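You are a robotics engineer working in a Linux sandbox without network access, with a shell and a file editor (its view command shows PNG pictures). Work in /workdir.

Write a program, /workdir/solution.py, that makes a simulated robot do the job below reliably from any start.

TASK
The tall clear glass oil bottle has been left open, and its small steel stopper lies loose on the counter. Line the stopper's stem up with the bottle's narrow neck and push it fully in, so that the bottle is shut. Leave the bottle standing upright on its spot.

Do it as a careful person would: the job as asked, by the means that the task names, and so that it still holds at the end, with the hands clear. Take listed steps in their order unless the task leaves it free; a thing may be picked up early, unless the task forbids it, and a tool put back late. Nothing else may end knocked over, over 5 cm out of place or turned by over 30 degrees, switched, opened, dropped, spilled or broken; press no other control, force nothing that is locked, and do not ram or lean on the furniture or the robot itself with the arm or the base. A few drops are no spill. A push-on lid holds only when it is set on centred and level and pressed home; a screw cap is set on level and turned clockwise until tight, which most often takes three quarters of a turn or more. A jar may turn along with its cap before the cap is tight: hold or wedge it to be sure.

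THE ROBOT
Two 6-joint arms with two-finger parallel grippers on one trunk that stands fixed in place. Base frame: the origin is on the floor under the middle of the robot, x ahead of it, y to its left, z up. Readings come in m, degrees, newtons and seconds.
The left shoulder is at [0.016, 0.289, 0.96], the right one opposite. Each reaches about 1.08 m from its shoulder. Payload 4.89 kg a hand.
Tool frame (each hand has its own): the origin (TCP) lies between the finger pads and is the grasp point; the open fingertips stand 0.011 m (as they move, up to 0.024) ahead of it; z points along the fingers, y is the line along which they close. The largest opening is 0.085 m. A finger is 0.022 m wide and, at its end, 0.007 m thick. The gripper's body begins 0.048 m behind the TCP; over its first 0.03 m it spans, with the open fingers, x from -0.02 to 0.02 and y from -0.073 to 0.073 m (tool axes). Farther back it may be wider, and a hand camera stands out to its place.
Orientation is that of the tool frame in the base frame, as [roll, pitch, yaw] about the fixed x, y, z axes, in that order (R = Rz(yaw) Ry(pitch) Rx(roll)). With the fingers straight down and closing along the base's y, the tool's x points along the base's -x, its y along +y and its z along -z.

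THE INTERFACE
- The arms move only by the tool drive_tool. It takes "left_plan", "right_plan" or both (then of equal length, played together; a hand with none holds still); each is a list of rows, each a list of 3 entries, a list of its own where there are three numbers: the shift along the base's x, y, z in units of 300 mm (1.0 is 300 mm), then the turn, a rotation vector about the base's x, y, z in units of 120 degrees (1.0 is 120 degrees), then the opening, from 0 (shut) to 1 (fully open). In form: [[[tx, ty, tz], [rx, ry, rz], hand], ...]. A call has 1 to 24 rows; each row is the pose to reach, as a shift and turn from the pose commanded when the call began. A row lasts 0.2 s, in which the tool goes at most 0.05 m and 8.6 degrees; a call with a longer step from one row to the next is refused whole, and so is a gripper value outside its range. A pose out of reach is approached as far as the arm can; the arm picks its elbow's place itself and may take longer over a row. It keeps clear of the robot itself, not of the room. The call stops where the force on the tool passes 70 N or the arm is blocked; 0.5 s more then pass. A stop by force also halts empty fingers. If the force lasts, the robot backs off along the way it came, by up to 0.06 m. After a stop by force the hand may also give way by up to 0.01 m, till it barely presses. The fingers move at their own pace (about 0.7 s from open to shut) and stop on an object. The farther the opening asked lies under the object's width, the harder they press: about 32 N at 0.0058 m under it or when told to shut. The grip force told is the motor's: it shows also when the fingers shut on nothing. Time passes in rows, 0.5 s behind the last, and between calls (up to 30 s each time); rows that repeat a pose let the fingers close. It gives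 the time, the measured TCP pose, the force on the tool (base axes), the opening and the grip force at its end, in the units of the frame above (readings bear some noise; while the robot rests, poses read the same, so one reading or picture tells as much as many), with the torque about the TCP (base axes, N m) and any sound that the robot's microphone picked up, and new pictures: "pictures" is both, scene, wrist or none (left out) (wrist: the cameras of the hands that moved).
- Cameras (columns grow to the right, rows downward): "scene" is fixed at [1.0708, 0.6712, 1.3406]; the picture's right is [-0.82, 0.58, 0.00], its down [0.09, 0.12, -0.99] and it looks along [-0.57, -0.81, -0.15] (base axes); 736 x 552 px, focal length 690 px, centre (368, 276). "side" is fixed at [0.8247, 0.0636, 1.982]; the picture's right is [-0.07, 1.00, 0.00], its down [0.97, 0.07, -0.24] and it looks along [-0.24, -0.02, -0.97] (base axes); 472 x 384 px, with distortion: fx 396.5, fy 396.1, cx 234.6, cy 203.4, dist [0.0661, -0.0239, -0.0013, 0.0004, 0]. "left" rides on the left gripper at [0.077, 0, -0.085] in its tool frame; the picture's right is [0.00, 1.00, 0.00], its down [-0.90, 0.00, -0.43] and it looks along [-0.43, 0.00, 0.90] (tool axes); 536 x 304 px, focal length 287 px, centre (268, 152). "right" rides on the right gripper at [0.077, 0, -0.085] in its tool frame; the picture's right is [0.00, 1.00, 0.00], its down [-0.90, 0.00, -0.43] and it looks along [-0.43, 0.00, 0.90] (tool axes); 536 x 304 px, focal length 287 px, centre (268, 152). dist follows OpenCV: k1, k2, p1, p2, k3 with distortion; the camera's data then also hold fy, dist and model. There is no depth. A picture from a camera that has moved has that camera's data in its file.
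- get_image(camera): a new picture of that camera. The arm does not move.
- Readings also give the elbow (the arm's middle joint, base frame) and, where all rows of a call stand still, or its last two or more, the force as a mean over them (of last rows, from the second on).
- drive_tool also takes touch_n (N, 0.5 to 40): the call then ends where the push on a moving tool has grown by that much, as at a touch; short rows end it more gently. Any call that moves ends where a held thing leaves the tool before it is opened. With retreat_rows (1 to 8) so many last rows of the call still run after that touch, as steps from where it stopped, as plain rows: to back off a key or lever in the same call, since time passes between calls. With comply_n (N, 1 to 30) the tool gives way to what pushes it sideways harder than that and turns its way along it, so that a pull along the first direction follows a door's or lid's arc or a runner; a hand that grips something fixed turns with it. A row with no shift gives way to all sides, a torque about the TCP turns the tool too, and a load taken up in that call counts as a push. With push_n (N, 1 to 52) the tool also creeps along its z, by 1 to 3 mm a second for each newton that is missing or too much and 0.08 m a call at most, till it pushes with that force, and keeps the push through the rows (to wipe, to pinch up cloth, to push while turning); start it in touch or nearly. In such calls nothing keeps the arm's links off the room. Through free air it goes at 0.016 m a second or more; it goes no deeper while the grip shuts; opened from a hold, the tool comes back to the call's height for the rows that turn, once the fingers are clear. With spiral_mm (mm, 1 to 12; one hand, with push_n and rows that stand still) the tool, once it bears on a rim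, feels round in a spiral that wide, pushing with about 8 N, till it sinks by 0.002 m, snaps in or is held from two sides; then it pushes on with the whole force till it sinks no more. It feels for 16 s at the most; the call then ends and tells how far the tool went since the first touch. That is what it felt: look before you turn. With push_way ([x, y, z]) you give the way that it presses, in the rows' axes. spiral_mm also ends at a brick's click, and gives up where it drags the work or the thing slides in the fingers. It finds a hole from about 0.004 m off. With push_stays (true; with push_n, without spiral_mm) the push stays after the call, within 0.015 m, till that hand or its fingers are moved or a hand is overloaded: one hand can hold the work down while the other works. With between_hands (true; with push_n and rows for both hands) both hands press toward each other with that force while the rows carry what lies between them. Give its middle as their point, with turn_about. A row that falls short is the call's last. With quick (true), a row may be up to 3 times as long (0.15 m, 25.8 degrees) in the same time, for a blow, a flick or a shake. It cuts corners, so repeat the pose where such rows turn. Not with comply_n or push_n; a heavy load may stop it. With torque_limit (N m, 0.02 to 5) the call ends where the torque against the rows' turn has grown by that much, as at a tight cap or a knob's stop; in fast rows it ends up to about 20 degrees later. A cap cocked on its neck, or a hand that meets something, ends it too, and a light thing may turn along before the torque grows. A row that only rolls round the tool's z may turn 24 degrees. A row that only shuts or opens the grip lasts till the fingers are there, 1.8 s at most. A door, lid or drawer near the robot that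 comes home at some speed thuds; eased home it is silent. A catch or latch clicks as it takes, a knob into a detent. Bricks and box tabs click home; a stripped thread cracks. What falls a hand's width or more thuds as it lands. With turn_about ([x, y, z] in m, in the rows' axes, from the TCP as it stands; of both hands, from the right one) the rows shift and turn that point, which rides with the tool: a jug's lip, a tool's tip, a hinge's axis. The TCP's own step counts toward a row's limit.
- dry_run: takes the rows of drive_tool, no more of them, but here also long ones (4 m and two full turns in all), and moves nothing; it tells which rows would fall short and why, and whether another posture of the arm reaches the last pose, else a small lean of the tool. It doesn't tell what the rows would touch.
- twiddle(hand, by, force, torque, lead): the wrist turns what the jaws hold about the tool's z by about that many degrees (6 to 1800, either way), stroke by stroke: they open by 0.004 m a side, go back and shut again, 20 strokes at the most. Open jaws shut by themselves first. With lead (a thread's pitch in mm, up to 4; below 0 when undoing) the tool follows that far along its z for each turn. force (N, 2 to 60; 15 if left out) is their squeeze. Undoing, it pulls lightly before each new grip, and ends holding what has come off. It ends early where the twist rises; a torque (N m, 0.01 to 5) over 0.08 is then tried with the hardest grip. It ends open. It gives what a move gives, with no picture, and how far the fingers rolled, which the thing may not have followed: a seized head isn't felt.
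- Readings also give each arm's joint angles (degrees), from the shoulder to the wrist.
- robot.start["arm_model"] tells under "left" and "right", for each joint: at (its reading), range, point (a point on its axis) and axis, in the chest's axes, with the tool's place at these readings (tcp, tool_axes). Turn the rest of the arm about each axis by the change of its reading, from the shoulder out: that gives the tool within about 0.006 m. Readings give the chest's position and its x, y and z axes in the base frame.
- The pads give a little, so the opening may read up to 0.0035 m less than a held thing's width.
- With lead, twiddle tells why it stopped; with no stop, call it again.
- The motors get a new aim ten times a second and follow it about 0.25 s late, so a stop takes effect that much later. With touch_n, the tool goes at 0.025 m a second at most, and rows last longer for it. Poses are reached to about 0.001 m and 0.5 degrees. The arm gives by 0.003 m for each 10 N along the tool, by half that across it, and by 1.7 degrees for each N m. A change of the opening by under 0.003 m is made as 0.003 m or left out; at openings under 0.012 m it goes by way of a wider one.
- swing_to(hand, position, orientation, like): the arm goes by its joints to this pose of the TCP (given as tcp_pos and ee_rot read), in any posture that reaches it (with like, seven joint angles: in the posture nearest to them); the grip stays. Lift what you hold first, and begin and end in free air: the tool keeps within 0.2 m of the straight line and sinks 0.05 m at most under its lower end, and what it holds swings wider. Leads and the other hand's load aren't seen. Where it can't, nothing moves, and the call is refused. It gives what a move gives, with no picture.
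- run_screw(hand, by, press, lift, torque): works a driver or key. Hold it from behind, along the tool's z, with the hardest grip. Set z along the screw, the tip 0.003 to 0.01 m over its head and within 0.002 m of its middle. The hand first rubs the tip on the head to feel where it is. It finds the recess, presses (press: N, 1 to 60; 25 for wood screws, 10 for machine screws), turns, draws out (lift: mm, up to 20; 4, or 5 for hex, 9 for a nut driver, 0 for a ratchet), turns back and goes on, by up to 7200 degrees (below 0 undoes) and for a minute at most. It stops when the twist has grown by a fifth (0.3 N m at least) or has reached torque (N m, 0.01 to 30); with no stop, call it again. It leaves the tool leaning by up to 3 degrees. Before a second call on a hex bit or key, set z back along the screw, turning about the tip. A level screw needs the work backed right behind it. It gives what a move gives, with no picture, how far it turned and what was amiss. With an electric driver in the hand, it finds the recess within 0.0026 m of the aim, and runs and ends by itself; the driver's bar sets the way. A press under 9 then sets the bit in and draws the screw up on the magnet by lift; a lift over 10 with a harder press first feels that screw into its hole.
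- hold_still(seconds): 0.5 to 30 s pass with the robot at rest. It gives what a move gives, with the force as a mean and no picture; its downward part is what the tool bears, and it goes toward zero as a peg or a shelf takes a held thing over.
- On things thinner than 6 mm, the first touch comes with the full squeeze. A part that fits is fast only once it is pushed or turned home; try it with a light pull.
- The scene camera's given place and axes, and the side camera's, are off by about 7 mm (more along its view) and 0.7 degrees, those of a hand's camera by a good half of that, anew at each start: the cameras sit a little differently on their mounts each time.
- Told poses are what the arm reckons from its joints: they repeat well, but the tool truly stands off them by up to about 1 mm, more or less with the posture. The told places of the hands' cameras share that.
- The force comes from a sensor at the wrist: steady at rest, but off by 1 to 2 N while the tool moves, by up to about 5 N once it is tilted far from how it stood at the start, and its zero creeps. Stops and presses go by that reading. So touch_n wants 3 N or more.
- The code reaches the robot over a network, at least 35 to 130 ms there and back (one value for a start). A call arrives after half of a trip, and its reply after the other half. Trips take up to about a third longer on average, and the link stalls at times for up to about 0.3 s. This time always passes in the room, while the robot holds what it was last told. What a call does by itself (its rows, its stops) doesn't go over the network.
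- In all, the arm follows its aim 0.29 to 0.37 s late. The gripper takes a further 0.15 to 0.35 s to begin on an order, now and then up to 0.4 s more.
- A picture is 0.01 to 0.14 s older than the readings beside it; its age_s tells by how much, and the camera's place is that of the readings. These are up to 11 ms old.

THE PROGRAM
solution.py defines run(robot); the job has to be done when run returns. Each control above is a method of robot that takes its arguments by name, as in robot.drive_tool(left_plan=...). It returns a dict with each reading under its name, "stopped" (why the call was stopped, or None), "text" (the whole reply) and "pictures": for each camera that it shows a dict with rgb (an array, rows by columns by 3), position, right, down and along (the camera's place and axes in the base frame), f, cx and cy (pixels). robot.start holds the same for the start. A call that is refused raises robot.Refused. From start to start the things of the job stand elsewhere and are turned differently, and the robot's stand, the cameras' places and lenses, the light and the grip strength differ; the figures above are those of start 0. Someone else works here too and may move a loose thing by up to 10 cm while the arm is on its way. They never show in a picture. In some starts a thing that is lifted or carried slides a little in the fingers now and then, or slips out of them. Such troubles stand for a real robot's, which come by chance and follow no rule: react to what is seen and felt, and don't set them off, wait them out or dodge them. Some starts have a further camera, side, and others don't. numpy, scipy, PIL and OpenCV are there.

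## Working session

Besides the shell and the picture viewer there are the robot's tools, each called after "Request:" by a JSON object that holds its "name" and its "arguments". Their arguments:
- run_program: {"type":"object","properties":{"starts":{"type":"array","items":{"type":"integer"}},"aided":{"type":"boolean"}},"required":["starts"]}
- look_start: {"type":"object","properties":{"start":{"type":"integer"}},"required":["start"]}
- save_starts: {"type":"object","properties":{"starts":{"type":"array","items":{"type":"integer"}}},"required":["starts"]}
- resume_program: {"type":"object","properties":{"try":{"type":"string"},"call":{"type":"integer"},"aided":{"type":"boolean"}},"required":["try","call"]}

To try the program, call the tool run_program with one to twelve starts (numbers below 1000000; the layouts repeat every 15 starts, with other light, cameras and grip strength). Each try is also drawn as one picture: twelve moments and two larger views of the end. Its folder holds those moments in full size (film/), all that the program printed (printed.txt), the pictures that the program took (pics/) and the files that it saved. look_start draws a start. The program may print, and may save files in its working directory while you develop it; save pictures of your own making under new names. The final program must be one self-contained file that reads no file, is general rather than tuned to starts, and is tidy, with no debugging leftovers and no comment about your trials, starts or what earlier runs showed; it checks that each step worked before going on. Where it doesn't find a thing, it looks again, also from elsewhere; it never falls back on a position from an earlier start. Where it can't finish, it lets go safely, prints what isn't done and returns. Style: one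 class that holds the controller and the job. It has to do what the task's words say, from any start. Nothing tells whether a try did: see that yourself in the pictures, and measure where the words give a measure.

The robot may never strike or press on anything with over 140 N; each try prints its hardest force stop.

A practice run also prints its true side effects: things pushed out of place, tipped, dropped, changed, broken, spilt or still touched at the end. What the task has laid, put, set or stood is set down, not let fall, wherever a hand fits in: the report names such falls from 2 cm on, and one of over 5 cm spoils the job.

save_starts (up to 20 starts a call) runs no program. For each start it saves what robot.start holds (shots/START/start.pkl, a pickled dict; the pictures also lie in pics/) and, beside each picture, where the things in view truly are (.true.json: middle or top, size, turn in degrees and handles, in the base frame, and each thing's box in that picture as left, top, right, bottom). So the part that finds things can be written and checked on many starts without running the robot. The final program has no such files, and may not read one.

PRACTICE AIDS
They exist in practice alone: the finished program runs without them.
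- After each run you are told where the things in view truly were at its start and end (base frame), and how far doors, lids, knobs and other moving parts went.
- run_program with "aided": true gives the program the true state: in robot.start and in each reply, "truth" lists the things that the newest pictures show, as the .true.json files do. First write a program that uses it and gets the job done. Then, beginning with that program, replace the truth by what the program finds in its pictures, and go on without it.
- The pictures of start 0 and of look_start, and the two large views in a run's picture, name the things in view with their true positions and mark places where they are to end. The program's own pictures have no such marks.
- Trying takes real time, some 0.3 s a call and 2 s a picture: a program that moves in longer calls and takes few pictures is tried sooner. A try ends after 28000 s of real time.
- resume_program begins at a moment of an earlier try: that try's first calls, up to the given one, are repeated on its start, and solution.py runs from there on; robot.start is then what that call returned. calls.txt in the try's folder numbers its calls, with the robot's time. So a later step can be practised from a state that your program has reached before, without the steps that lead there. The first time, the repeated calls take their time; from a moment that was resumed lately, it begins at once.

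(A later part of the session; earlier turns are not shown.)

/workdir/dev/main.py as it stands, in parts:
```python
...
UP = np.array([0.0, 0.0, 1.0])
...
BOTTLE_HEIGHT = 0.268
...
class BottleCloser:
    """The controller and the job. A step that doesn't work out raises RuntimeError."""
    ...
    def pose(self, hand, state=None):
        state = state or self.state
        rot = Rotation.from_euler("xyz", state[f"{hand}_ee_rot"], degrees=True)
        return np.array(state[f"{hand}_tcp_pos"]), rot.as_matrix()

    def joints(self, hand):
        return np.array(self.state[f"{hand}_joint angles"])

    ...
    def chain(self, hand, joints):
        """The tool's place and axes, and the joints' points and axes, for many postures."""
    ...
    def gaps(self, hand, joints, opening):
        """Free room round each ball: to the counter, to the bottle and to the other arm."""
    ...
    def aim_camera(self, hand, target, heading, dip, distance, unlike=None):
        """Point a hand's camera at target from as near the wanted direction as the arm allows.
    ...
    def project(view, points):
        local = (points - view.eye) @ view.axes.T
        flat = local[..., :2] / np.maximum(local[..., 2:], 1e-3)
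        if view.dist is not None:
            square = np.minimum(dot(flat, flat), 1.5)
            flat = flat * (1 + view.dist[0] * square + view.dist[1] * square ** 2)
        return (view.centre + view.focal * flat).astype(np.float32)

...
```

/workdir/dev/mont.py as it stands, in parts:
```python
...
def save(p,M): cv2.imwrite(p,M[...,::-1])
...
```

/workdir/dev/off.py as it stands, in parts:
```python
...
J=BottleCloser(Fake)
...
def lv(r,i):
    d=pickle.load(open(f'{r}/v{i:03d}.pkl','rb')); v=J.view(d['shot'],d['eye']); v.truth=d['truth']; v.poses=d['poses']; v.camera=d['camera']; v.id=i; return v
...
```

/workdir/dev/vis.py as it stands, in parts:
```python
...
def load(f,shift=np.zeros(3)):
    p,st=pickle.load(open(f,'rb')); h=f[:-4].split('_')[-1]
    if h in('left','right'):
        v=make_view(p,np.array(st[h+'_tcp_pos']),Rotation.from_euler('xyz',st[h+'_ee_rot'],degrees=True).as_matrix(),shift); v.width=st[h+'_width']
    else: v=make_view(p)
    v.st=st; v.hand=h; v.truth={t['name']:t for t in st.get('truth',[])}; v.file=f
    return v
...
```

```bash
cd /workdir; cat dev/wrap.py; echo ------; cat dev/e9.py; echo ------; cat dev/build.sh; echo -----; cat dev/st.py; ls runs | tail -15
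```

```text
import pickle, time, traceback
np.set_printoptions(precision=4, suppress=True, linewidth=200)
class Dev(BottleCloser):
    def __init__(s, robot):
        s.logf=open('log.txt','w'); s.n=0; s.truth={}; s.events=[]
        get=robot.get_image; drive=robot.drive_tool
        class R:
            start=robot.start; Refused=robot.Refused
            def __getattr__(_,k): return getattr(robot,k)
            def get_image(_,camera):
                r=get(camera=camera); s.last=r
                for t in r.get('truth',[]): s.truth[t['name']]=t
                return r
            def drive_tool(_,**k):
                r=drive(**k); h='left' if 'left_plan' in k else 'right'
                s.log(' drive',h,len(k[h+'_plan']),{a:b for a,b in k.items() if 'plan' not in a} or '',r['time'],r[h+'_tcp_pos'],r[h+'_ee_rot'],'F',r[h+'_ft_force'],'w',r[h+'_width'],(r['stopped'] or '')[:70],r.get('heard',''))
                return r
        super().__init__(R())
        pickle.dump(robot.start,open('start.pkl','wb'))
    def log(s,*a): print(*a,file=s.logf,flush=True)
    def picture(s,c):
        v=super().picture(c); v.id=s.n; v.camera=c
        v.truth={t['name']:t for t in s.last.get('truth',[])}; v.poses={h:s.pose(h) for h in OTHER}
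        pickle.dump(dict(shot=s.last['pictures'][c],eye=v.eye,camera=c,truth=v.truth,poses=v.poses),open(f'v{s.n:03d}.pkl','wb'))
        s.log('pic',s.n,c,v.eye,v.axes[2],[(t['centre'],t['yaw'],t['tilt']) for k,t in v.truth.items() if 'bottle' in k]); s.n+=1
        return v
def _strip(a):
    if isinstance(a,SimpleNamespace): return ('view',a.id,a.eye) if hasattr(a,'tone') and hasattr(a,'id') else ({k:_strip(b) for k,b in vars(a).items()} if not hasattr(a,'tone') else 'view')
    if isinstance(a,(list,tuple)): return [_strip(b) for b in a]
    return a
def _short(a):
    if isinstance(a,SimpleNamespace): return f'v{getattr(a,"id","")}' if hasattr(a,'tone') else '{'+' '.join(f'{k}={_short(b)}' for k,b in vars(a).items() if k not in('views','stopper'))+'}'
    if isinstance(a,(list,tuple)): return '('+' '.join(_short(b) for b in a)+')'
    if isinstance(a,np.ndarray): return 'z'+str(a[:,2].round(3)) if a.shape==(3,3) else str(a.round(4 if a.size<7 else 0))
    return f'{a:.4g}' if isinstance(a,(float,np.floating)) else str(a)
def _trace(name):
    f=getattr(BottleCloser,name,None)
    if f is None: return
    def g(s,*a,**k):
        if name=='fit_stopper' and getattr(s,'quiet',0): return f(s,*a,**k)
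        t=time.process_time(); Q=name in('search_stopper','stopper_on_neck'); s.quiet=getattr(s,'quiet',0)+Q
        try: r=f(s,*a,**k)
        except RuntimeError as e: s.log(name,'RAISED',e); raise
        finally: s.quiet-=Q
        s.log(name,_short(a),'->',_short(r),(f"conf={s.dbg:.3f}" if name=="true_stopper" else ""),f'[{time.process_time()-t:.1f}s]')
        s.events.append((name,_strip(a),_strip(r))); pickle.dump(s.events,open('events.pkl','wb'))
        return r
    setattr(Dev,name,g)
for _n in 'find_bottle likeliest_spot true_stopper search_stopper fit_stopper fit_neck plan_grasp locate_again pick carry measure line_up feel_for_neck press press_again plan_set_down follow_bottle set_down stopper_on_neck'.split(): _trace(_n)
def run(robot):
    d=Dev(robot)
    try: d.run()
    except Exception as e: d.log(traceback.format_exc()); print('EXC',repr(e)[:200])
------
class Drop(Dev):
    dropped=False
    def carry(s):
        if s.dropped: return super().carry()
        s.dropped=True; h=s.grip.hand
        rng=np.random.default_rng(int(abs(s.robot.start['right_tcp_pos'][0]*1e4+s.robot.start['left_tcp_pos'][1]*1e5)))
        for _ in range(200):
            p=np.array([rng.uniform(.82,.97),rng.uniform(-.2,.2),COUNTER+rng.uniform(.07,.12)])
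            if np.linalg.norm((p-s.lip)[:2])<.07: continue
            R=frames(rng.uniform(-10,30),0,0)@s.grip.rot@frames(0,0,rng.choice([-1,1])*rng.uniform(40,90))
            q,ok=s.solve(h,p[None],R[None])
            if ok[0] and s.gaps(h,q,READY).min()>.02 and abs(q[0,6]-s.joints(h)[6])<130: break
        s.travel(h,q[0]); s.set_fingers(h,READY); s.grip.lifted=False
        raise RuntimeError('TEST drop')
    def picture(s,c):
        v=super().picture(c)
        if s.dropped==True and 'oil bottle stopper' in v.truth:
            t=v.truth['oil bottle stopper']; print('landed',t['centre'],t['tilt']); s.dropped=2
        return v
def run(robot):
    d=Drop(robot)
    try: d.run()
    except Exception as e: d.log(traceback.format_exc()); print('EXC',repr(e)[:200])
------
cd /workdir; cat dev/main.py dev/wrap.py $1 > solution.py; python3 -c "import solution"; rm -rf __pycache__
-----
import sys,glob,re
for r in sorted(sum([glob.glob(p) for p in sys.argv[1:]],[])):
    L=open(r+'/log.txt').read().split('\n'); o=[]; fs=[]; pokes=0
    for l in L:
        sc=re.findall(r'score=([-\d.]+)\}? ?(?:depth=([-\d.e]+)\})? +\[[\d.]+s\]$',l)
        if l.startswith('true_stopper'): conf=float(re.findall(r'conf=([-\d.]+)',l)[0])
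        if l.startswith('search_stopper'): o.append('S%.2f'%conf)
        if l.startswith('locate_again') and sc: o.append('a%.2f'%float(sc[-1][0]))
        if l.startswith('fit_stopper') and sc: fs.append(float(sc[-1][0]))
        if l.startswith('fit_neck'): lipz=float(re.findall(r'-> \(\[ *\S+ +\S+ +([\d.]+)',l)[0]); o.append('n%.1f'%float(re.findall(r' ([-\d.]+)\) +\[',l)[-1])); fs=[]
        if l.startswith('measure') and fs: o.append('h%.2f'%max(fs))
        if "6 {'touch_n': 4}" in l: pokes+=1
        if l.startswith('feel_for_neck'): o.append('P%d%s'%(pokes,'' if 'True' in l else '!')); pokes=0
        if l.startswith('stopper_on_neck'): o.append('N%.2f'%conf+('/%.1f'%(1e3*(lipz-float(re.findall(r'centre=\[ *\S+ +\S+ +([\d.]+)',l)[0])+.01025)) if sc else '-'))
        if 'held thing left' in l: o.append('SLIP')
        if l.startswith('set_down'): o.append('down')
        if l.startswith('press_again'): o.append('again')
        if 'RAISED' in l: o.append('x:'+l.split()[0])
    print(r[5:],*o)
022_start107
022_start108
022_start109
022_start110
022_start111
023_start16
023_start17
023_start18
023_start19
023_start21
023_start22
023_start25
023_start26
023_start28
023_start8
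```

```bash
cd /workdir; grep -n -B6 -A3 "RAISED" runs/023_start19/log.txt | cut -c1-260 | head -60; cat runs/023_start19/printed.txt | head
```

```text
59- drive left 3  98.6 [0.9202, -0.0123, 0.9709] [179.8, -19.8, -29.6] F [-0.4, -0.1, -0.9] w 0.0293  
60-pick ({centre=[ 0.9188 -0.0107  0.931 ] rot=z[ 0.799 -0.44  -0.41 ] score=0.3918} {hand=left tcp=[ 0.9199 -0.0112  0.9411] rot=z[ 0.296 -0.171 -0.94 ] before=[ 17.  59.   0.  28. 107.  86. 168.] cost=64.63 skew=1.081 seatable=False}) -> None  [0.3s]
61- drive right 1  99.6 [0.6532, -0.2106, 1.3007] [-179.7, 24.1, -141.9] F [0.3, -0.3, 1.5] w 0.0852  
62-pic 12 right [ 0.5696 -0.2783  1.3469] [ 0.6025  0.466  -0.6479] [([0.923, 0.187, 1.048], -172.0, 0), ([0.936, -0.022, 0.953], -123.0, 113)]
63- drive right 24  105.3 [0.6681, 0.1032, 1.2793] [-141.2, -58.7, -38.2] F [-1.4, -1.1, 1.4] w 0.0852  
64- drive right 4  106.6 [0.6332, 0.1427, 1.2768] [-157.8, -70.7, -18.7] F [-1.6, -1.3, 1.5] w 0.0852  
65:follow_bottle RAISED the right arm fell short of its goal
66:set_down RAISED the right arm fell short of its goal
67- drive right 24  112.2 [0.6669, -0.1932, 1.2952] [-171.6, 23.9, -129.3] F [0.2, 0.5, 1.7] w 0.0852  
68- drive right 2  113.3 [0.6533, -0.2112, 1.3006] [-179.7, 24.5, -141.9] F [0.6, 0.5, 1.3] w 0.0852  
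69-pic 13 right [ 0.5695 -0.279   1.3463] [ 0.6054  0.4697 -0.6425] [([0.923, 0.187, 1.048], -172.0, 0), ([0.936, -0.022, 0.953], -123.0, 113)]
70- drive right 24  119.0 [0.6685, 0.1034, 1.2798] [-140.5, -58.5, -39.2] F [-0.3, -1.3, 0.6] w 0.0852  
71- drive right 4  120.3 [0.6334, 0.142, 1.2764] [-158.6, -70.6, -17.5] F [-1.4, -1.9, 1.4] w 0.0852  
72:follow_bottle RAISED the right arm fell short of its goal
73:set_down RAISED the right arm fell short of its goal
74- drive right 24  125.9 [0.667, -0.1943, 1.2955] [-171.7, 23.8, -129.7] F [0.1, 0.3, 1.3] w 0.0852  
75- drive right 2  127.2 [0.6535, -0.2107, 1.3002] [-179.9, 24.2, -141.9] F [-0.1, -0.2, 1.9] w 0.0852  
76-pic 14 right [ 0.5703 -0.2788  1.3463] [ 0.6003  0.471  -0.6464] [([0.923, 0.187, 1.048], -172.0, 0), ([0.936, -0.022, 0.953], -123.0, 113)]
77- drive right 24  132.9 [0.6681, 0.104, 1.2796] [-140.9, -58.4, -38.6] F [-1.1, -1.3, 1.3] w 0.0852  
78- drive right 4  134.2 [0.6339, 0.1418, 1.2762] [-158.6, -70.8, -17.6] F [-1.4, -1.6, 1.2] w 0.0852  
79:follow_bottle RAISED the right arm fell short of its goal
80:set_down RAISED the right arm fell short of its goal
81- drive right 24  139.8 [0.6673, -0.1941, 1.2948] [-171.7, 23.9, -129.7] F [0.2, 0.3, 1.3] w 0.0852  
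82- drive right 2  140.9 [0.6528, -0.211, 1.3015] [-179.8, 24.4, -141.9] F [-0.4, -0.1, 1.9] w 0.0852  
83-pic 15 right [ 0.5692 -0.2791  1.3473] [ 0.6043  0.4699 -0.6435] [([0.923, 0.187, 1.048], -172.0, 0), ([0.936, -0.022, 0.953], -123.0, 113)]
84- drive right 24  146.6 [0.6692, 0.1038, 1.2788] [-140.9, -58.7, -38.8] F [-1.0, -1.4, 2.0] w 0.0852  
85- drive right 4  147.9 [0.6327, 0.1425, 1.2768] [-158.5, -70.9, -17.4] F [-1.4, -1.3, 0.6] w 0.0852  
86:follow_bottle RAISED the right arm fell short of its goal
87:set_down RAISED the right arm fell short of its goal
88- drive right 24  153.5 [0.6668, -0.1935, 1.2954] [-171.8, 24.1, -129.5] F [0.6, -0.1, 1.3] w 0.0852  
89- drive right 2  154.6 [0.6532, -0.2103, 1.3008] [-179.8, 24.4, -142.0] F [0.1, -0.2, 1.7] w 0.0852  
90-pic 16 right [ 0.5692 -0.2781  1.3463] [ 0.6055  0.4682 -0.6436] [([0.923, 0.187, 1.048], -172.0, 0), ([0.936, -0.022, 0.953], -123.0, 113)]
91- drive right 24  160.6 [0.6679, 0.1028, 1.2789] [-140.7, -58.8, -38.9] F [-1.4, -0.7, 0.9] w 0.0852  
92- drive right 4  161.9 [0.6343, 0.1419, 1.2769] [-158.3, -70.5, -18.0] F [-1.0, -0.7, 2.2] w 0.0852  
93:follow_bottle RAISED the right arm fell short of its goal
94:set_down RAISED the right arm fell short of its goal
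95- drive right 24  167.5 [0.6666, -0.1937, 1.2948] [-171.7, 23.6, -129.8] F [0.4, -0.1, 1.0] w 0.0852  
96- drive right 2  168.6 [0.6532, -0.211, 1.3012] [-179.5, 24.5, -141.8] F [-0.4, 0.3, 1.7] w 0.0852  
97-pic 17 right [ 0.5693 -0.2787  1.347 ] [ 0.606   0.4685 -0.6429] [([0.923, 0.187, 1.048], -172.0, 0), ([0.936, -0.022, 0.953], -123.0, 113)]
98- drive right 24  174.5 [0.6683, 0.1035, 1.2792] [-141.2, -58.8, -38.8] F [-0.8, -0.8, 0.9] w 0.0852  
99- drive right 4  175.9 [0.6335, 0.1427, 1.2764] [-158.9, -70.9, -17.0] F [-1.6, -1.4, 1.4] w 0.0852  
100:follow_bottle RAISED the right arm fell short of its goal
101:set_down RAISED the right arm fell short of its goal
102- drive right 24  181.4 [0.6666, -0.1932, 1.2955] [-171.9, 24.0, -130.1] F [0.0, -0.4, 1.0] w 0.0852  
103- drive right 2  182.5 [0.6527, -0.2109, 1.3004] [180.0, 24.4, -141.8] F [0.2, 0.5, 1.1] w 0.0852  
104-pic 18 right [ 0.5693 -0.2796  1.3462] [ 0.6004  0.4735 -0.6444] [([0.923, 0.187, 1.048], -172.0, 0), ([0.936, -0.022, 0.953], -123.0, 113)]
105- drive right 24  188.2 [0.6686, 0.1031, 1.2792] [-140.9, -58.7, -38.5] F [-1.7, -1.8, 1.8] w 0.0852  
106- drive right 4  189.6 [0.6337, 0.1429, 1.2763] [-159.4, -70.7, -17.0] F [-1.7, -1.0, 1.7] w 0.0852  
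107:follow_bottle RAISED the right arm fell short of its goal
108:set_down RAISED the right arm fell short of its goal
109- drive right 24  195.1 [0.6669, -0.194, 1.295] [-170.9, 23.7, -129.6] F [0.1, 0.4, 1.1] w 0.0852  
110- drive right 2  196.2 [0.6528, -0.2113, 1.3012] [179.8, 24.5, -142.2] F [-0.1, -0.6, 1.1] w 0.0852  
111-pic 19 right [ 0.5687 -0.2792  1.3468] [ 0.6033  0.4731 -0.6421] [([0.923, 0.187, 1.048], -172.0, 0), ([0.936, -0.022, 0.953], -123.0, 113)]
112- drive right 24  201.9 [0.6685, 0.1036, 1.2794] [-141.6, -58.8, -38.1] F [-0.6, -1.1, 0.8] w 0.0852  
113- drive right 4  203.2 [0.634, 0.1415, 1.2763] [-158.1, -70.6, -18.1] F [-1.3, -1.7, 1.4] w 0.0852  
114:follow_bottle RAISED the right arm fell short of its goal
115:set_down RAISED the right arm fell short of its goal
116- drive right 24  208.8 [0.6669, -0.1932, 1.2958] [-171.5, 23.7, -129.7] F [0.4, 0.1, 1.2] w 0.0852  
117- drive right 2  209.9 [0.6524, -0.2107, 1.3006] [-179.9, 24.4, -142.1] F [0.8, 0.6, 2.3] w 0.0852  
118-pic 20 right [ 0.5686 -0.2787  1.3464] [ 0.6036  0.47   -0.644 ] [([0.923, 0.187, 1.048], -172.0, 0), ([0.936, -0.022, 0.953], -123.0, 113)]
Trying again: TEST drop.
landed [0.936, -0.023, 0.922] 116
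Trying again: the right arm fell short of its goal.
Trying again: the right arm fell short of its goal.
Trying again: the right arm fell short of its goal.
Trying again: the right arm fell short of its goal.
Trying again: the right arm fell short of its goal.
Trying again: the right arm fell short of its goal.
Trying again: the right arm fell short of its goal.
Trying again: the right arm fell short of its goal.
```

```bash
cd /workdir; cat runs/023_start22/printed.txt; grep -n -v "^ drive" runs/023_start22/log.txt | cut -c1-220 | head -90; cat dev/off.py
```

```text
Trying again: TEST drop.
landed [0.735, -0.45, 0.929] 90
No close view: the left arm fell short of its goal.
No close view: the right camera can't get a view.
Giving up: the stopper isn't seen within reach.
Not done: the stopper isn't seen to be home in the bottle.
2:pic 0 left [0.57   0.2733 1.3473] [ 0.6028 -0.4712 -0.6439] [([0.892, 0.182, 1.048], -16.0, 0)]
4:pic 1 right [ 0.5703 -0.2748  1.3464] [ 0.6026  0.4748 -0.6415] [([0.892, 0.182, 1.048], -16.0, 0), ([0.85, -0.07, 0.946], -90.0, 0)]
5:pic 2 left [0.5725 0.2698 1.342 ] [ 0.6041 -0.4707 -0.6429] [([0.892, 0.182, 1.048], -16.0, 0), ([0.85, -0.07, 0.946], -90.0, 0)]
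6:pic 3 right [ 0.568  -0.2741  1.3456] [ 0.6035  0.4735 -0.6416] [([0.892, 0.182, 1.048], -16.0, 0), ([0.85, -0.07, 0.946], -90.0, 0)]
7:find_bottle ((v2 v3)) -> ([0.8935 0.1821 1.182 ] 0.8295)  [0.5s]
8:likeliest_spot ((v2 v3) ()) -> [ 0.848 -0.072  0.929]  [0.1s]
12:pic 4 left [ 0.7331 -0.0421  1.0694] [ 0.6215 -0.165  -0.7658] [([0.892, 0.182, 1.048], -16.0, 0), ([0.85, -0.07, 0.946], -90.0, 0)]
15:pic 5 left [0.8192 0.0164 1.089 ] [ 0.1686 -0.4731 -0.8647] [([0.892, 0.182, 1.048], -16.0, 0), ([0.85, -0.07, 0.946], -90.0, 0)]
16:true_stopper ((v4 v5) ({centre=[ 0.8519 -0.0702  0.9214] rot=z[0.004 0.008 1.   ] score=0.4725} {centre=[ 0.8519 -0.0702  0.9214] rot=z[0.004 0.009 1.   ] score=0.4718} {centre=[ 0.8519 -0.0702  0.9214] rot=z[0.004 0.
17:search_stopper ((v4 v5) [ 0.848 -0.072  0.929]) -> {centre=[ 0.8519 -0.0702  0.9214] rot=z[0.004 0.008 1.   ] score=0.4725}  [7.7s]
18:plan_grasp ({centre=[ 0.8519 -0.0702  0.9214] rot=z[0.004 0.008 1.   ] score=0.4725}) -> {hand=left tcp=[ 0.8476 -0.0665  0.9376] rot=z[ 0.628 -0.527 -0.574] before=[ 18.  44.   0.  81. 178.  72. 167.] cost=2.514 skew
22:pic 6 left [ 0.7997 -0.025   1.0862] [ 0.3776 -0.3126 -0.8716] [([0.892, 0.182, 1.048], -16.0, 0), ([0.85, -0.07, 0.946], -90.0, 0)]
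23:fit_stopper ((v6) [ 0.8519 -0.0702  0.9214] z[0.004 0.008 1.   ] 0.003 2 10) -> {centre=[ 0.8518 -0.0687  0.922 ] rot=z[0.003 0.019 1.   ] score=0.5055}  [0.2s]
24:locate_again (left {centre=[ 0.8519 -0.0702  0.9214] rot=z[0.004 0.008 1.   ] score=0.4725}) -> {centre=[ 0.851  -0.068   0.9245] rot=z[0.003 0.019 1.   ] score=0.5055}  [0.2s]
28:pick ({centre=[ 0.8519 -0.0702  0.9214] rot=z[0.004 0.008 1.   ] score=0.4725} {hand=left tcp=[ 0.8476 -0.0665  0.9376] rot=z[ 0.628 -0.527 -0.574] before=[ 18.  44.   0.  81. 178.  72. 167.] cost=2.514 skew=0.5108 se
36:pic 7 left [0.5738 0.2702 1.343 ] [ 0.5983 -0.4719 -0.6476] [([0.892, 0.182, 1.048], -16.0, 0), ([0.735, -0.45, 0.929], 62.0, 90)]
37:pic 8 right [ 0.5683 -0.2744  1.3462] [ 0.5989  0.4787 -0.6419] [([0.892, 0.182, 1.048], -16.0, 0), ([0.735, -0.45, 0.929], 62.0, 90)]
38:find_bottle ((v7 v8)) -> ([0.8927 0.1819 1.182 ] 0.8397)  [0.5s]
39:likeliest_spot ((v7 v8) ()) -> [1.036 0.272 0.946]  [0.1s]
43:pic 9 left [0.9186 0.2609 1.0873] [ 0.646   0.0549 -0.7613] [([0.892, 0.182, 1.048], -16.0, 0), ([0.735, -0.45, 0.929], 62.0, 90)]
46:pic 10 left [1.0219 0.2463 1.1267] [ 0.0909  0.1508 -0.9843] [([0.892, 0.182, 1.048], -16.0, 0), ([0.735, -0.45, 0.929], 62.0, 90)]
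47:true_stopper ((v9 v10) ({centre=[1.0055 0.2417 0.9532] rot=z[ 0.584 -0.341 -0.736] score=0.3518} {centre=[1.0082 0.2726 0.9367] rot=z[ 0.023 -0.977 -0.21 ] score=0.3555} {centre=[1.0526 0.2578 0.9534] rot=z[-0.042 -0.
48:search_stopper ((v9 v10) [1.036 0.272 0.946]) -> None  [8.2s]
52:pic 11 left [0.5727 0.2703 1.343 ] [ 0.6029 -0.472  -0.6432] [([0.892, 0.182, 1.048], -16.0, 0), ([0.735, -0.45, 0.929], 62.0, 90)]
53:pic 12 right [ 0.5673 -0.2732  1.3465] [ 0.6035  0.4735 -0.6417] [([0.892, 0.182, 1.048], -16.0, 0), ([0.735, -0.45, 0.929], 62.0, 90)]
54:find_bottle ((v11 v12)) -> ([0.8936 0.1817 1.182 ] 0.8387)  [0.4s]
55:likeliest_spot ((v11 v12) ([1.036 0.272 0.946])) -> [1.036 0.2   0.929]  [0.1s]
59:pic 13 left [0.9359 0.2591 1.0706] [ 0.559  -0.3174 -0.766 ] [([0.892, 0.182, 1.048], -16.0, 0)]
66:pic 14 right [0.8973 0.083  1.1489] [ 0.4951  0.4124 -0.7647] [([0.892, 0.182, 1.048], -16.0, 0)]
71:pic 15 left [0.6208 0.1088 1.3314] [ 0.6052 -0.2204 -0.7649] [([0.892, 0.182, 1.048], -16.0, 0)]
72:pic 16 right [ 0.6397 -0.1602  1.3358] [ 0.5585  0.3236 -0.7638] [([0.892, 0.182, 1.048], -16.0, 0)]
73:find_bottle ((v15 v16)) -> ([0.8927 0.183  1.182 ] 0.5886)  [0.4s]
74:likeliest_spot ((v15 v16) ([1.036 0.272 0.946] [1.036 0.2   0.929])) -> [0.96  0.096 0.946]  [0.1s]
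78:pic 17 left [0.8444 0.1281 1.0841] [ 0.6246 -0.17   -0.7622] [([0.892, 0.182, 1.048], -16.0, 0), ([0.735, -0.45, 0.929], 62.0, 90)]
81:pic 18 left [0.9352 0.12   1.1264] [ 0.132  -0.1131 -0.9848] [([0.892, 0.182, 1.048], -16.0, 0), ([0.735, -0.45, 0.929], 62.0, 90)]
82:true_stopper ((v17 v18) ({centre=[0.9912 0.0966 0.922 ] rot=z[0.009 0.011 1.   ] score=0.3402} {centre=[0.9568 0.124  0.9719] rot=z[ 0.54  -0.37  -0.756] score=0.2827} {centre=[0.9911 0.0966 0.9219] rot=z[0.004 0.009 
83:search_stopper ((v17 v18) [0.96  0.096 0.946]) -> None  [8.0s]
89:pic 19 left [ 0.6475 -0.0916  1.3338] [ 0.5586 -0.3199 -0.7651] [([0.892, 0.182, 1.048], -16.0, 0), ([0.735, -0.45, 0.929], 62.0, 90)]
90:pic 20 right [ 0.6165 -0.3591  1.3356] [ 0.6054  0.2196 -0.7651] [([0.892, 0.182, 1.048], -16.0, 0), ([0.735, -0.45, 0.929], 62.0, 90)]
91:find_bottle ((v19 v20)) -> ([0.8825 0.1609 1.182 ] 0.3286)  [0.5s]
92:likeliest_spot ((v19 v20) ([1.036 0.272 0.946] [1.036 0.2   0.929] [0.96  0.096 0.946])) -> [ 0.988 -0.212  0.946]  [0.1s]
97:pic 21 right [ 0.866  -0.2328  1.0904] [ 0.6363  0.1129 -0.7632] [([0.892, 0.182, 1.048], -16.0, 0), ([0.735, -0.45, 0.929], 62.0, 90)]
100:pic 22 right [ 0.9215 -0.1477  1.1122] [ 0.3556 -0.3522 -0.8657] [([0.892, 0.182, 1.048], -16.0, 0), ([0.735, -0.45, 0.929], 62.0, 90)]
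101:true_stopper ((v21 v22) ({centre=[ 0.9764 -0.2204  0.9493] rot=z[ 0.603 -0.251 -0.757] score=0.3373} {centre=[ 0.9866 -0.2402  0.9321] rot=z[-0.194 -0.919 -0.344] score=0.2997} {centre=[ 0.9914 -0.2261  0.9285] rot=z
102:search_stopper ((v21 v22) [ 0.988 -0.212  0.946]) -> None  [6.6s]
107:pic 23 left [0.6208 0.3576 1.332 ] [ 0.6013 -0.2151 -0.7696] [([0.892, 0.182, 1.048], -16.0, 0)]
108:pic 24 right [0.6191 0.1368 1.3379] [ 0.6005  0.219  -0.7691] [([0.892, 0.182, 1.048], -16.0, 0)]
109:find_bottle ((v23 v24)) -> ([0.8949 0.1801 1.182 ] 0.8942)  [0.4s]
110:likeliest_spot ((v23 v24) ([1.036 0.272 0.946] [1.036 0.2   0.929] [0.96  0.096 0.946] [ 0.988 -0.212  0.946])) -> [0.692 0.24  0.929]  [0.1s]
114:pic 25 left [0.5782 0.2089 1.0697] [ 0.618   0.1624 -0.7692] [([0.892, 0.182, 1.048], -16.0, 0), ([0.735, -0.45, 0.929], 62.0, 90)]
117:pic 26 left [0.6627 0.1527 1.0872] [ 0.1704  0.474  -0.8638] [([0.892, 0.182, 1.048], -16.0, 0), ([0.735, -0.45, 0.929], 62.0, 90)]
118:true_stopper ((v25 v26) ({centre=[0.6676 0.238  0.9339] rot=z[ 0.465  0.81  -0.356] score=0.276} {centre=[0.6836 0.2438 0.9357] rot=z[ 0.001 -0.032  1.   ] score=0.2811} {centre=[0.6832 0.2427 0.9368] rot=z[-0.011  0
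119:search_stopper ((v25 v26) [0.692 0.24  0.929]) -> None  [7.6s]
122:pic 27 left [0.5733 0.2699 1.3435] [ 0.5969 -0.4675 -0.6521] [([0.892, 0.182, 1.048], -16.0, 0), ([0.735, -0.45, 0.929], 62.0, 90)]
123:pic 28 right [ 0.5673 -0.273   1.3467] [ 0.6066  0.47   -0.6412] [([0.892, 0.182, 1.048], -16.0, 0), ([0.735, -0.45, 0.929], 62.0, 90)]
124:find_bottle ((v27 v28)) -> ([0.8932 0.182  1.182 ] 0.8342)  [0.4s]
125:likeliest_spot ((v27 v28) ([1.036 0.272 0.946] [1.036 0.2   0.929] [0.96  0.096 0.946] [ 0.988 -0.212  0.946] [0.692 0.24  0.929])) -> [ 0.996 -0.084  0.929]  [0.1s]
130:pic 29 left [ 0.8811 -0.103   1.0704] [ 0.6359  0.1138 -0.7633] [([0.892, 0.182, 1.048], -16.0, 0), ([0.735, -0.45, 0.929], 62.0, 90)]
133:pic 30 left [ 0.9337 -0.0181  1.0891] [ 0.349  -0.3463 -0.8708] [([0.892, 0.182, 1.048], -16.0, 0), ([0.735, -0.45, 0.929], 62.0, 90)]
134:true_stopper ((v29 v30) ({centre=[ 0.9947 -0.0696  0.9339] rot=z[ 0.785 -0.466 -0.409] score=0.3595} {centre=[ 0.991  -0.0695  0.9249] rot=z[-0.003  0.015  1.   ] score=0.3043} {centre=[ 0.9895 -0.0632  0.9398] rot=z
135:search_stopper ((v29 v30) [ 0.996 -0.084  0.929]) -> None  [8.2s]
import sys; sys.path.insert(0,'dev')
from main import *
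import pickle,glob,time
from mont import mont,save
from vis import overlay, RUNS
np.set_printoptions(precision=2,suppress=True,linewidth=170)
class Fake: start=pickle.load(open('shots/0/start.pkl','rb'))
J=BottleCloser(Fake)
CAL=pickle.load(open('dev/calib.pkl','rb'))
def pose(st,h): return np.array(st[h+'_tcp_pos']),Rotation.from_euler('xyz',st[h+'_ee_rot'],degrees=True).as_matrix()
def old(r,pat):
    out=[]
    for f in sorted(glob.glob(f'{r}/{pat}.pkl')):
        p,st=pickle.load(open(f,'rb')); h=f[:-4].split('_')[-1]; eye=np.array(p['position'])
        if h in OTHER: eye=eye+pose(st,h)[1]@CAL.get((r,h),np.zeros(3))
        v=J.view(p,eye); v.st=st; v.truth={t['name']:t for t in st.get('truth',[])}; out.append(v)
    return out
def draw(v,s,k=240,grip=None,pad=8,extra=None):
    P=J.outline(v.eye,s.centre[None],s.rot[None])[0][0][J.in_sight(v.eye,s.centre,s.rot,grip)]
    return overlay(v,P if extra is None else np.vstack([P,extra]),k,pad=pad)
def lv(r,i):
    d=pickle.load(open(f'{r}/v{i:03d}.pkl','rb')); v=J.view(d['shot'],d['eye']); v.truth=d['truth']; v.poses=d['poses']; v.camera=d['camera']; v.id=i; return v
def events(r): return pickle.load(open(f'{r}/events.pkl','rb'))
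def NS(d): return SimpleNamespace(**d)
def vws(r,L):
    out=[]
    for _,i,eye in L: v=lv(r,i); v.eye=eye; out.append(v)
    return out
def neckpts(v,lip): return np.vstack([J.hoop(v.eye,lip[None],UP[None],NECK_RADIUS,90,8)[0][0],J.tube(v.eye,lip[None]-.02*UP,lip[None],NECK_RADIUS,5)[0][0]])
def crop(v,c,r,k,P=None):
    u=J.project(v,c).astype(int); return overlay(v,P if P is not None else c[None],k,[u[0]-r,u[1]-r,u[0]+r,u[1]+r])
```

```bash
cd /workdir; ls runs/023_start19 | head -20; sed -n 1,70p runs/023_start19/calls.txt | cut -c1-250
```

```text
calls.txt
events.pkl
film
film.png
log.txt
pics
printed.txt
solution.py
start.pkl
v000.pkl
v001.pkl
v002.pkl
v003.pkl
v004.pkl
v005.pkl
v006.pkl
v007.pkl
v008.pkl
v009.pkl
v010.pkl
1 2.7 s drive_tool
2 2.8 s get_image
3 5.6 s drive_tool
4 5.7 s get_image
5 6.0 s get_image
6 6.0 s get_image
7 7.5 s drive_tool
8 10.5 s drive_tool
9 15.1 s drive_tool
10 15.2 s get_image
11 18.7 s drive_tool
12 20.0 s drive_tool
13 20.0 s get_image
14 30.3 s drive_tool
15 31.6 s drive_tool
16 33.2 s drive_tool
17 33.2 s get_image
18 36.5 s drive_tool
19 38.2 s drive_tool
20 39.5 s drive_tool
21 42.2 s drive_tool
22 44.2 s drive_tool
23 45.7 s drive_tool
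24 47.0 s drive_tool
25 50.6 s drive_tool
26 55.5 s drive_tool
27 56.4 s drive_tool
28 56.4 s get_image
29 56.5 s get_image
30 58.0 s drive_tool
31 61.1 s drive_tool
32 65.8 s drive_tool
33 65.8 s get_image
34 72.1 s drive_tool
35 73.8 s drive_tool
36 75.2 s drive_tool
37 75.2 s get_image
38 89.1 s drive_tool
39 90.6 s drive_tool
40 92.2 s drive_tool
41 92.2 s get_image
42 95.8 s drive_tool
43 97.3 s drive_tool
44 98.6 s drive_tool
45 99.6 s drive_tool
46 99.7 s get_image
47 105.3 s drive_tool
48 106.6 s drive_tool
49 112.2 s drive_tool
50 113.3 s drive_tool
51 113.4 s get_image
52 119.0 s drive_tool
53 120.3 s drive_tool
54 125.9 s drive_tool
55 127.2 s drive_tool
56 127.3 s get_image
57 132.9 s drive_tool
58 134.2 s drive_tool
59 139.8 s drive_tool
60 140.9 s drive_tool
61 140.9 s get_image
62 146.6 s drive_tool
63 147.9 s drive_tool
64 153.5 s drive_tool
65 154.6 s drive_tool
66 154.7 s get_image
67 160.6 s drive_tool
68 161.9 s drive_tool
69 167.5 s drive_tool
70 168.6 s drive_tool
```

```bash
cd /workdir; sed -n 54,72p runs/023_start22/log.txt | cut -c1-220; sed -n 1,200p runs/023_start22/calls.txt | cut -c1-200 | sed -n 40,66p
```

```text
find_bottle ((v11 v12)) -> ([0.8936 0.1817 1.182 ] 0.8387)  [0.4s]
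likeliest_spot ((v11 v12) ([1.036 0.272 0.946])) -> [1.036 0.2   0.929]  [0.1s]
 drive right 1  92.9 [0.6514, -0.2089, 1.3021] [179.9, 24.6, -142.1] F [0.1, 1.5, -0.5] w 0.0852  
 drive left 21  98.6 [0.9602, 0.2577, 1.0111] [-135.2, -32.7, -112.3] F [-0.4, -1.3, 0.4] w 0.0852  
 drive left 3 {'touch_n': 10} 101.2 [0.9885, 0.2555, 0.9754] [-137.4, -47.6, -101.4] F [-0.3, -0.9, 0.6] w 0.0848  
pic 13 left [0.9359 0.2591 1.0706] [ 0.559  -0.3174 -0.766 ] [([0.892, 0.182, 1.048], -16.0, 0)]
 drive left 24  107.5 [0.9481, 0.1654, 1.1801] [158.1, 36.8, 153.2] F [0.0, 0.2, 1.2] w 0.0852  
 drive left 14  111.1 [0.9306, 0.0995, 1.0759] [122.1, -32.4, 119.4] F [-0.6, 0.1, 2.1] w 0.0852  
 drive left 3 {'touch_n': 10} 113.4 [0.9272, 0.0961, 1.0365] [122.6, -46.0, 118.0] F [-0.8, -0.2, 2.1] w 0.0852  
 drive left 16  118.0 [0.6529, 0.2072, 1.3018] [179.8, 24.5, 142.3] F [0.7, -0.6, -0.2] w 0.0848  
 drive right 20  122.8 [0.9447, 0.0577, 1.1] [131.5, -32.3, 122.4] F [0.0, 1.3, -0.2] w 0.0852  
 drive right 3 {'touch_n': 10} 126.2 [0.9511, 0.0986, 1.0483] [137.2, -47.6, 111.8] F [-0.4, 1.8, -0.8] w 0.0852  
pic 14 right [0.8973 0.083  1.1489] [ 0.4951  0.4124 -0.7647] [([0.892, 0.182, 1.048], -16.0, 0)]
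 drive left 1  127.3 [0.6525, 0.2073, 1.3023] [-179.6, 24.3, 142.5] F [0.3, -0.5, -0.1] w 0.0852  
 drive right 23  132.7 [0.6517, -0.2092, 1.3022] [179.7, 24.7, -142.0] F [0.3, 1.6, -0.5] w 0.0852  
 drive left 5  134.6 [0.7075, 0.0769, 1.2744] [179.9, 14.7, 159.9] F [0.2, 0.0, -0.1] w 0.0852  
 drive right 4  136.3 [0.7236, -0.1127, 1.2743] [-179.9, 14.8, -150.0] F [0.0, 1.0, -0.7] w 0.0852  
pic 15 left [0.6208 0.1088 1.3314] [ 0.6052 -0.2204 -0.7649] [([0.892, 0.182, 1.048], -16.0, 0)]
pic 16 right [ 0.6397 -0.1602  1.3358] [ 0.5585  0.3236 -0.7638] [([0.892, 0.182, 1.048], -16.0, 0)]
40 91.4 s get_image
41 91.5 s get_image
42 92.9 s drive_tool
43 98.6 s drive_tool
44 101.2 s drive_tool
45 101.2 s get_image
46 107.5 s drive_tool
47 111.1 s drive_tool
48 113.4 s drive_tool
49 118.0 s drive_tool
50 122.8 s drive_tool
51 126.2 s drive_tool
52 126.2 s get_image
53 127.3 s drive_tool
54 132.7 s drive_tool
55 134.6 s drive_tool
56 136.3 s drive_tool
57 136.3 s get_image
58 136.4 s get_image
59 138.5 s drive_tool
60 140.7 s drive_tool
61 145.4 s drive_tool
62 145.5 s get_image
63 149.1 s drive_tool
64 150.6 s drive_tool
65 150.7 s get_image
66 163.8 s drive_tool
```

```bash
cd /workdir; cat > dev/e11.py <<'EOF'
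def run(robot):
    st=pickle.load(open('/workdir/runs/023_start19/start.pkl','rb'))
    now=robot.start
    class R:
        start=st; Refused=robot.Refused
        def __getattr__(_,k): return getattr(robot,k)
    d=BottleCloser(R()); d.state=robot.hold_still(seconds=0.5)
    d.lip=np.array([.923,.187,1.182]); d.opening['left']=0
    goals=[]
    tr=d.travel
    def travel(h,g,step=.035):
        goals.append(g); return tr(h,g,step)
    d.travel=travel
    try: d.aim_camera('right',d.lip-BOTTLE_HEIGHT/2*UP,5,40,.5)
    except RuntimeError as e: print(e)
    g=goals[-1]; t,r,_,_=d.chain('right',g[None]); print(g,t,d.joints('right'),d.pose('right')[0])
    print(d.gaps('right',g[None],1).min(axis=1))
    print(d.state['text'][:900])
    now,nr=d.pose('right')
    turn=Rotation.from_matrix(r[0]@nr.T).as_rotvec(degrees=True); print(turn)
    print(robot.dry_run(right_plan=[[((t[0]-now)/.3).tolist(),(turn/120).tolist(),1]])['text'][:700])
EOF
sh dev/build.sh dev/e11.py
```

```text
(no output)
```

Request:
{"name": "resume_program", "arguments": {"try": "023_start19", "call": 46, "aided": true}}

```text
start 19: the program ran to its end; ended at 108 s after 4 calls; force stops 0; side effects: oil bottle/cap is still touched; picture: runs/024_start19/film.png
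truly, at the start (base frame, m): glass oil bottle middle [0.923, 0.187, 1.048], turned -172.0 degrees
truly, at the end (base frame, m): glass oil bottle middle [0.923, 0.187, 1.048], turned -172.0 degrees; oil bottle stopper middle [0.936, -0.021, 0.953], turned -123.0 degrees; cutlery drawer middle [0.965, 0.07, 0.743], slid to 0.0 (shut 0.0, open 0.42); cooling rack middle [1.155, 0.11, 0.923], turned -90.0 degrees; kitchen scale tare button middle [1.049, -0.285, 0.933], slid to -0.0 (shut 0.0, open 0.002); kitchen scale middle [1.135, -0.23, 0.923], turned -90.0 degrees; paprika jar middle [1.365, -0.04, 0.964], turned -90.0 degrees; lid middle [1.365, -0.04, 1.008], turned -90.0 degrees
truly, parts that move: cutlery drawer slides from 0 (shut) to 420 (open) mm: 0 at the start, 0 to 0 on the way, 0 at the end; kitchen scale tare button slides from 0 (shut) to 2 (open) mm: -0 at the start, -0 to -0 on the way, -0 at the end; linen drawer slides from 0 (shut) to 420 (open) mm: 0 at the start, 0 to 0 on the way, 0 at the end
the right arm fell short of its goal
[  48.8733   29.6635    0.       73.3938  173.351   132.0743 -166.4475] [[0.6042 0.1601 1.2744]] [  45.8   28.     0.    73.2  168.3  128.4 -158.2] [0.6274 0.1413 1.2762]
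[[0.2688 0.2938 0.0422]]
time: 107.7
left_tcp_pos: [0.92, -0.0118, 0.971]
left_ee_rot: [179.8, -19.8, -29.6]
left_ft_force: [-0.5, -0.8, -0.9]
left_torque: [0.08, -0.09, 0.04]
left_width: 0.0293
left_grip_force: 29.6
left_joint angles: [17.6, 64.9, 0.0, 21.4, 105.6, 85.7, 168.7]
left_elbow: [0.4251, 0.297, 1.1399]
right_tcp_pos: [0.6274, 0.1413, 1.2762]
right_ee_rot: [-159.1, -70.9, -16.9]
right_ft_force: [-1.8, -0.5, 1.2]
right_torque: [-0.15, 0.1, 0.14]
right_width: 0.0852
right_grip_force: 0.0
right_joint angles: [45.8, 28.0, 0.0, 73.2, 168.3, 128.4, -158.2]
right_elbow: [0.1941, -0.2718, 1.3349]
right hand out of reach, approached as far as the arm can: row 3 (row 3: the arm would meet the other arm; short by 0.008 m and 2.0 degrees)
right joints allow a turn about the tool's z of: [330.0, -10.0]
chest position: [-0.0001, 0.0, 0.9601]
chest axes: [[1.0, 0.0, 0.0], [0.0, 1.0, 0.0], [0.0, 0.0, 1.0]]
[-6.4002 -3.8843  1.9004]
right hand would fall short: row 1 (row 1: the arm would meet the other arm; short by 0.03 m and 8.0 degrees; no clear posture reaches the last pose from here; it does with the tool turned by [4.0, 0.0, 15.0] degrees about the base axes)
```

```bash
cd /workdir; cat dev/t_votes.py; cat dev/t_vote.py | head -40
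```

```text
from off import *
import main
out=[]
FL=(.02,.05,.1,.2)
for r in sorted(sum([glob.glob(p) for p in sys.argv[1:]],[])):
    ev=events(r); J.free_spot=None; E=[None,None]; n=0
    for i,(name,a,res) in enumerate(ev):
        if name=='find_bottle' and res[1]>.62: J.lip=res[0]
        if name=='search_stopper' and J.free_spot is None and res and res['score']>.3: J.free_spot=res['centre']; E=V
        if name=='likeliest_spot':
            V=vws(r,a[0]); t=None; n+=1
            if n>3 and r[-8:]!='9_start8' and r[-8:]!='8_start8' and r[-8:]!='7_start4': continue
            for k in range(V[0].id,V[0].id+8):
                try: t=t or lv(r,k).truth.get('oil bottle stopper')
                except FileNotFoundError: pass
            if t is None: continue
            m=[]
            for f in FL:
                main.FLOOR=f; sp=J.likeliest_spot(V,E,[]); g,vo=J.dbg
                d=np.linalg.norm((g-t['centre'])[...,:2],axis=-1); m.append((vo[d<.04].max(),np.where(d>.06,vo,-9).max()))
            out.append((r[5:],V[0].id,E[0] is not None,np.array(m)))
for diff in (False,True):
    M=np.array([o[3] for o in out if o[2]==diff]); R=M[...,0]/M[...,1]; print(diff,len(M),'ratio pct',np.percentile(R,[0,10,50],axis=0).round(2).tolist(),'true',np.median(M[...,0],0))
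for o in out:
    R=o[3][:,0]/o[3][:,1]
    if R.min()<1.12: print(o[:3],R)
from off import *
r=sys.argv[1]; ims=[]
for i in map(int,sys.argv[2:]):
    v=lv(r,i); ims.append(cv2.resize(v.rgb,None,fx=1.7,fy=1.7,interpolation=cv2.INTER_CUBIC))
save('dev/z.png',mont(ims,2,911,517,[str(i) for i in sys.argv[2:]]))
```

```bash
cd /workdir; cat > dev/z.py <<'EOF'
from off import *
r='runs/023_start22'
ims=[]
for i in (7,8,19,20):
    v=lv(r,i); u=J.project(v,np.array([.735,-.45,.929])); print(i,u)
    im=v.rgb.copy(); cv2.circle(im,tuple(u.astype(int).tolist()),18,(255,0,0),1); ims.append(im)
from PIL import Image
Image.fromarray(np.vstack([np.hstack(ims[:2]),np.hstack(ims[2:])])).save('dev/z.png')
EOF
python3 dev/z.py
```

```text
7 [ 77.68 172.23]
8 [  22.17 -157.92]
19 [410.04  64.37]
20 [168.16  -7.02]
```

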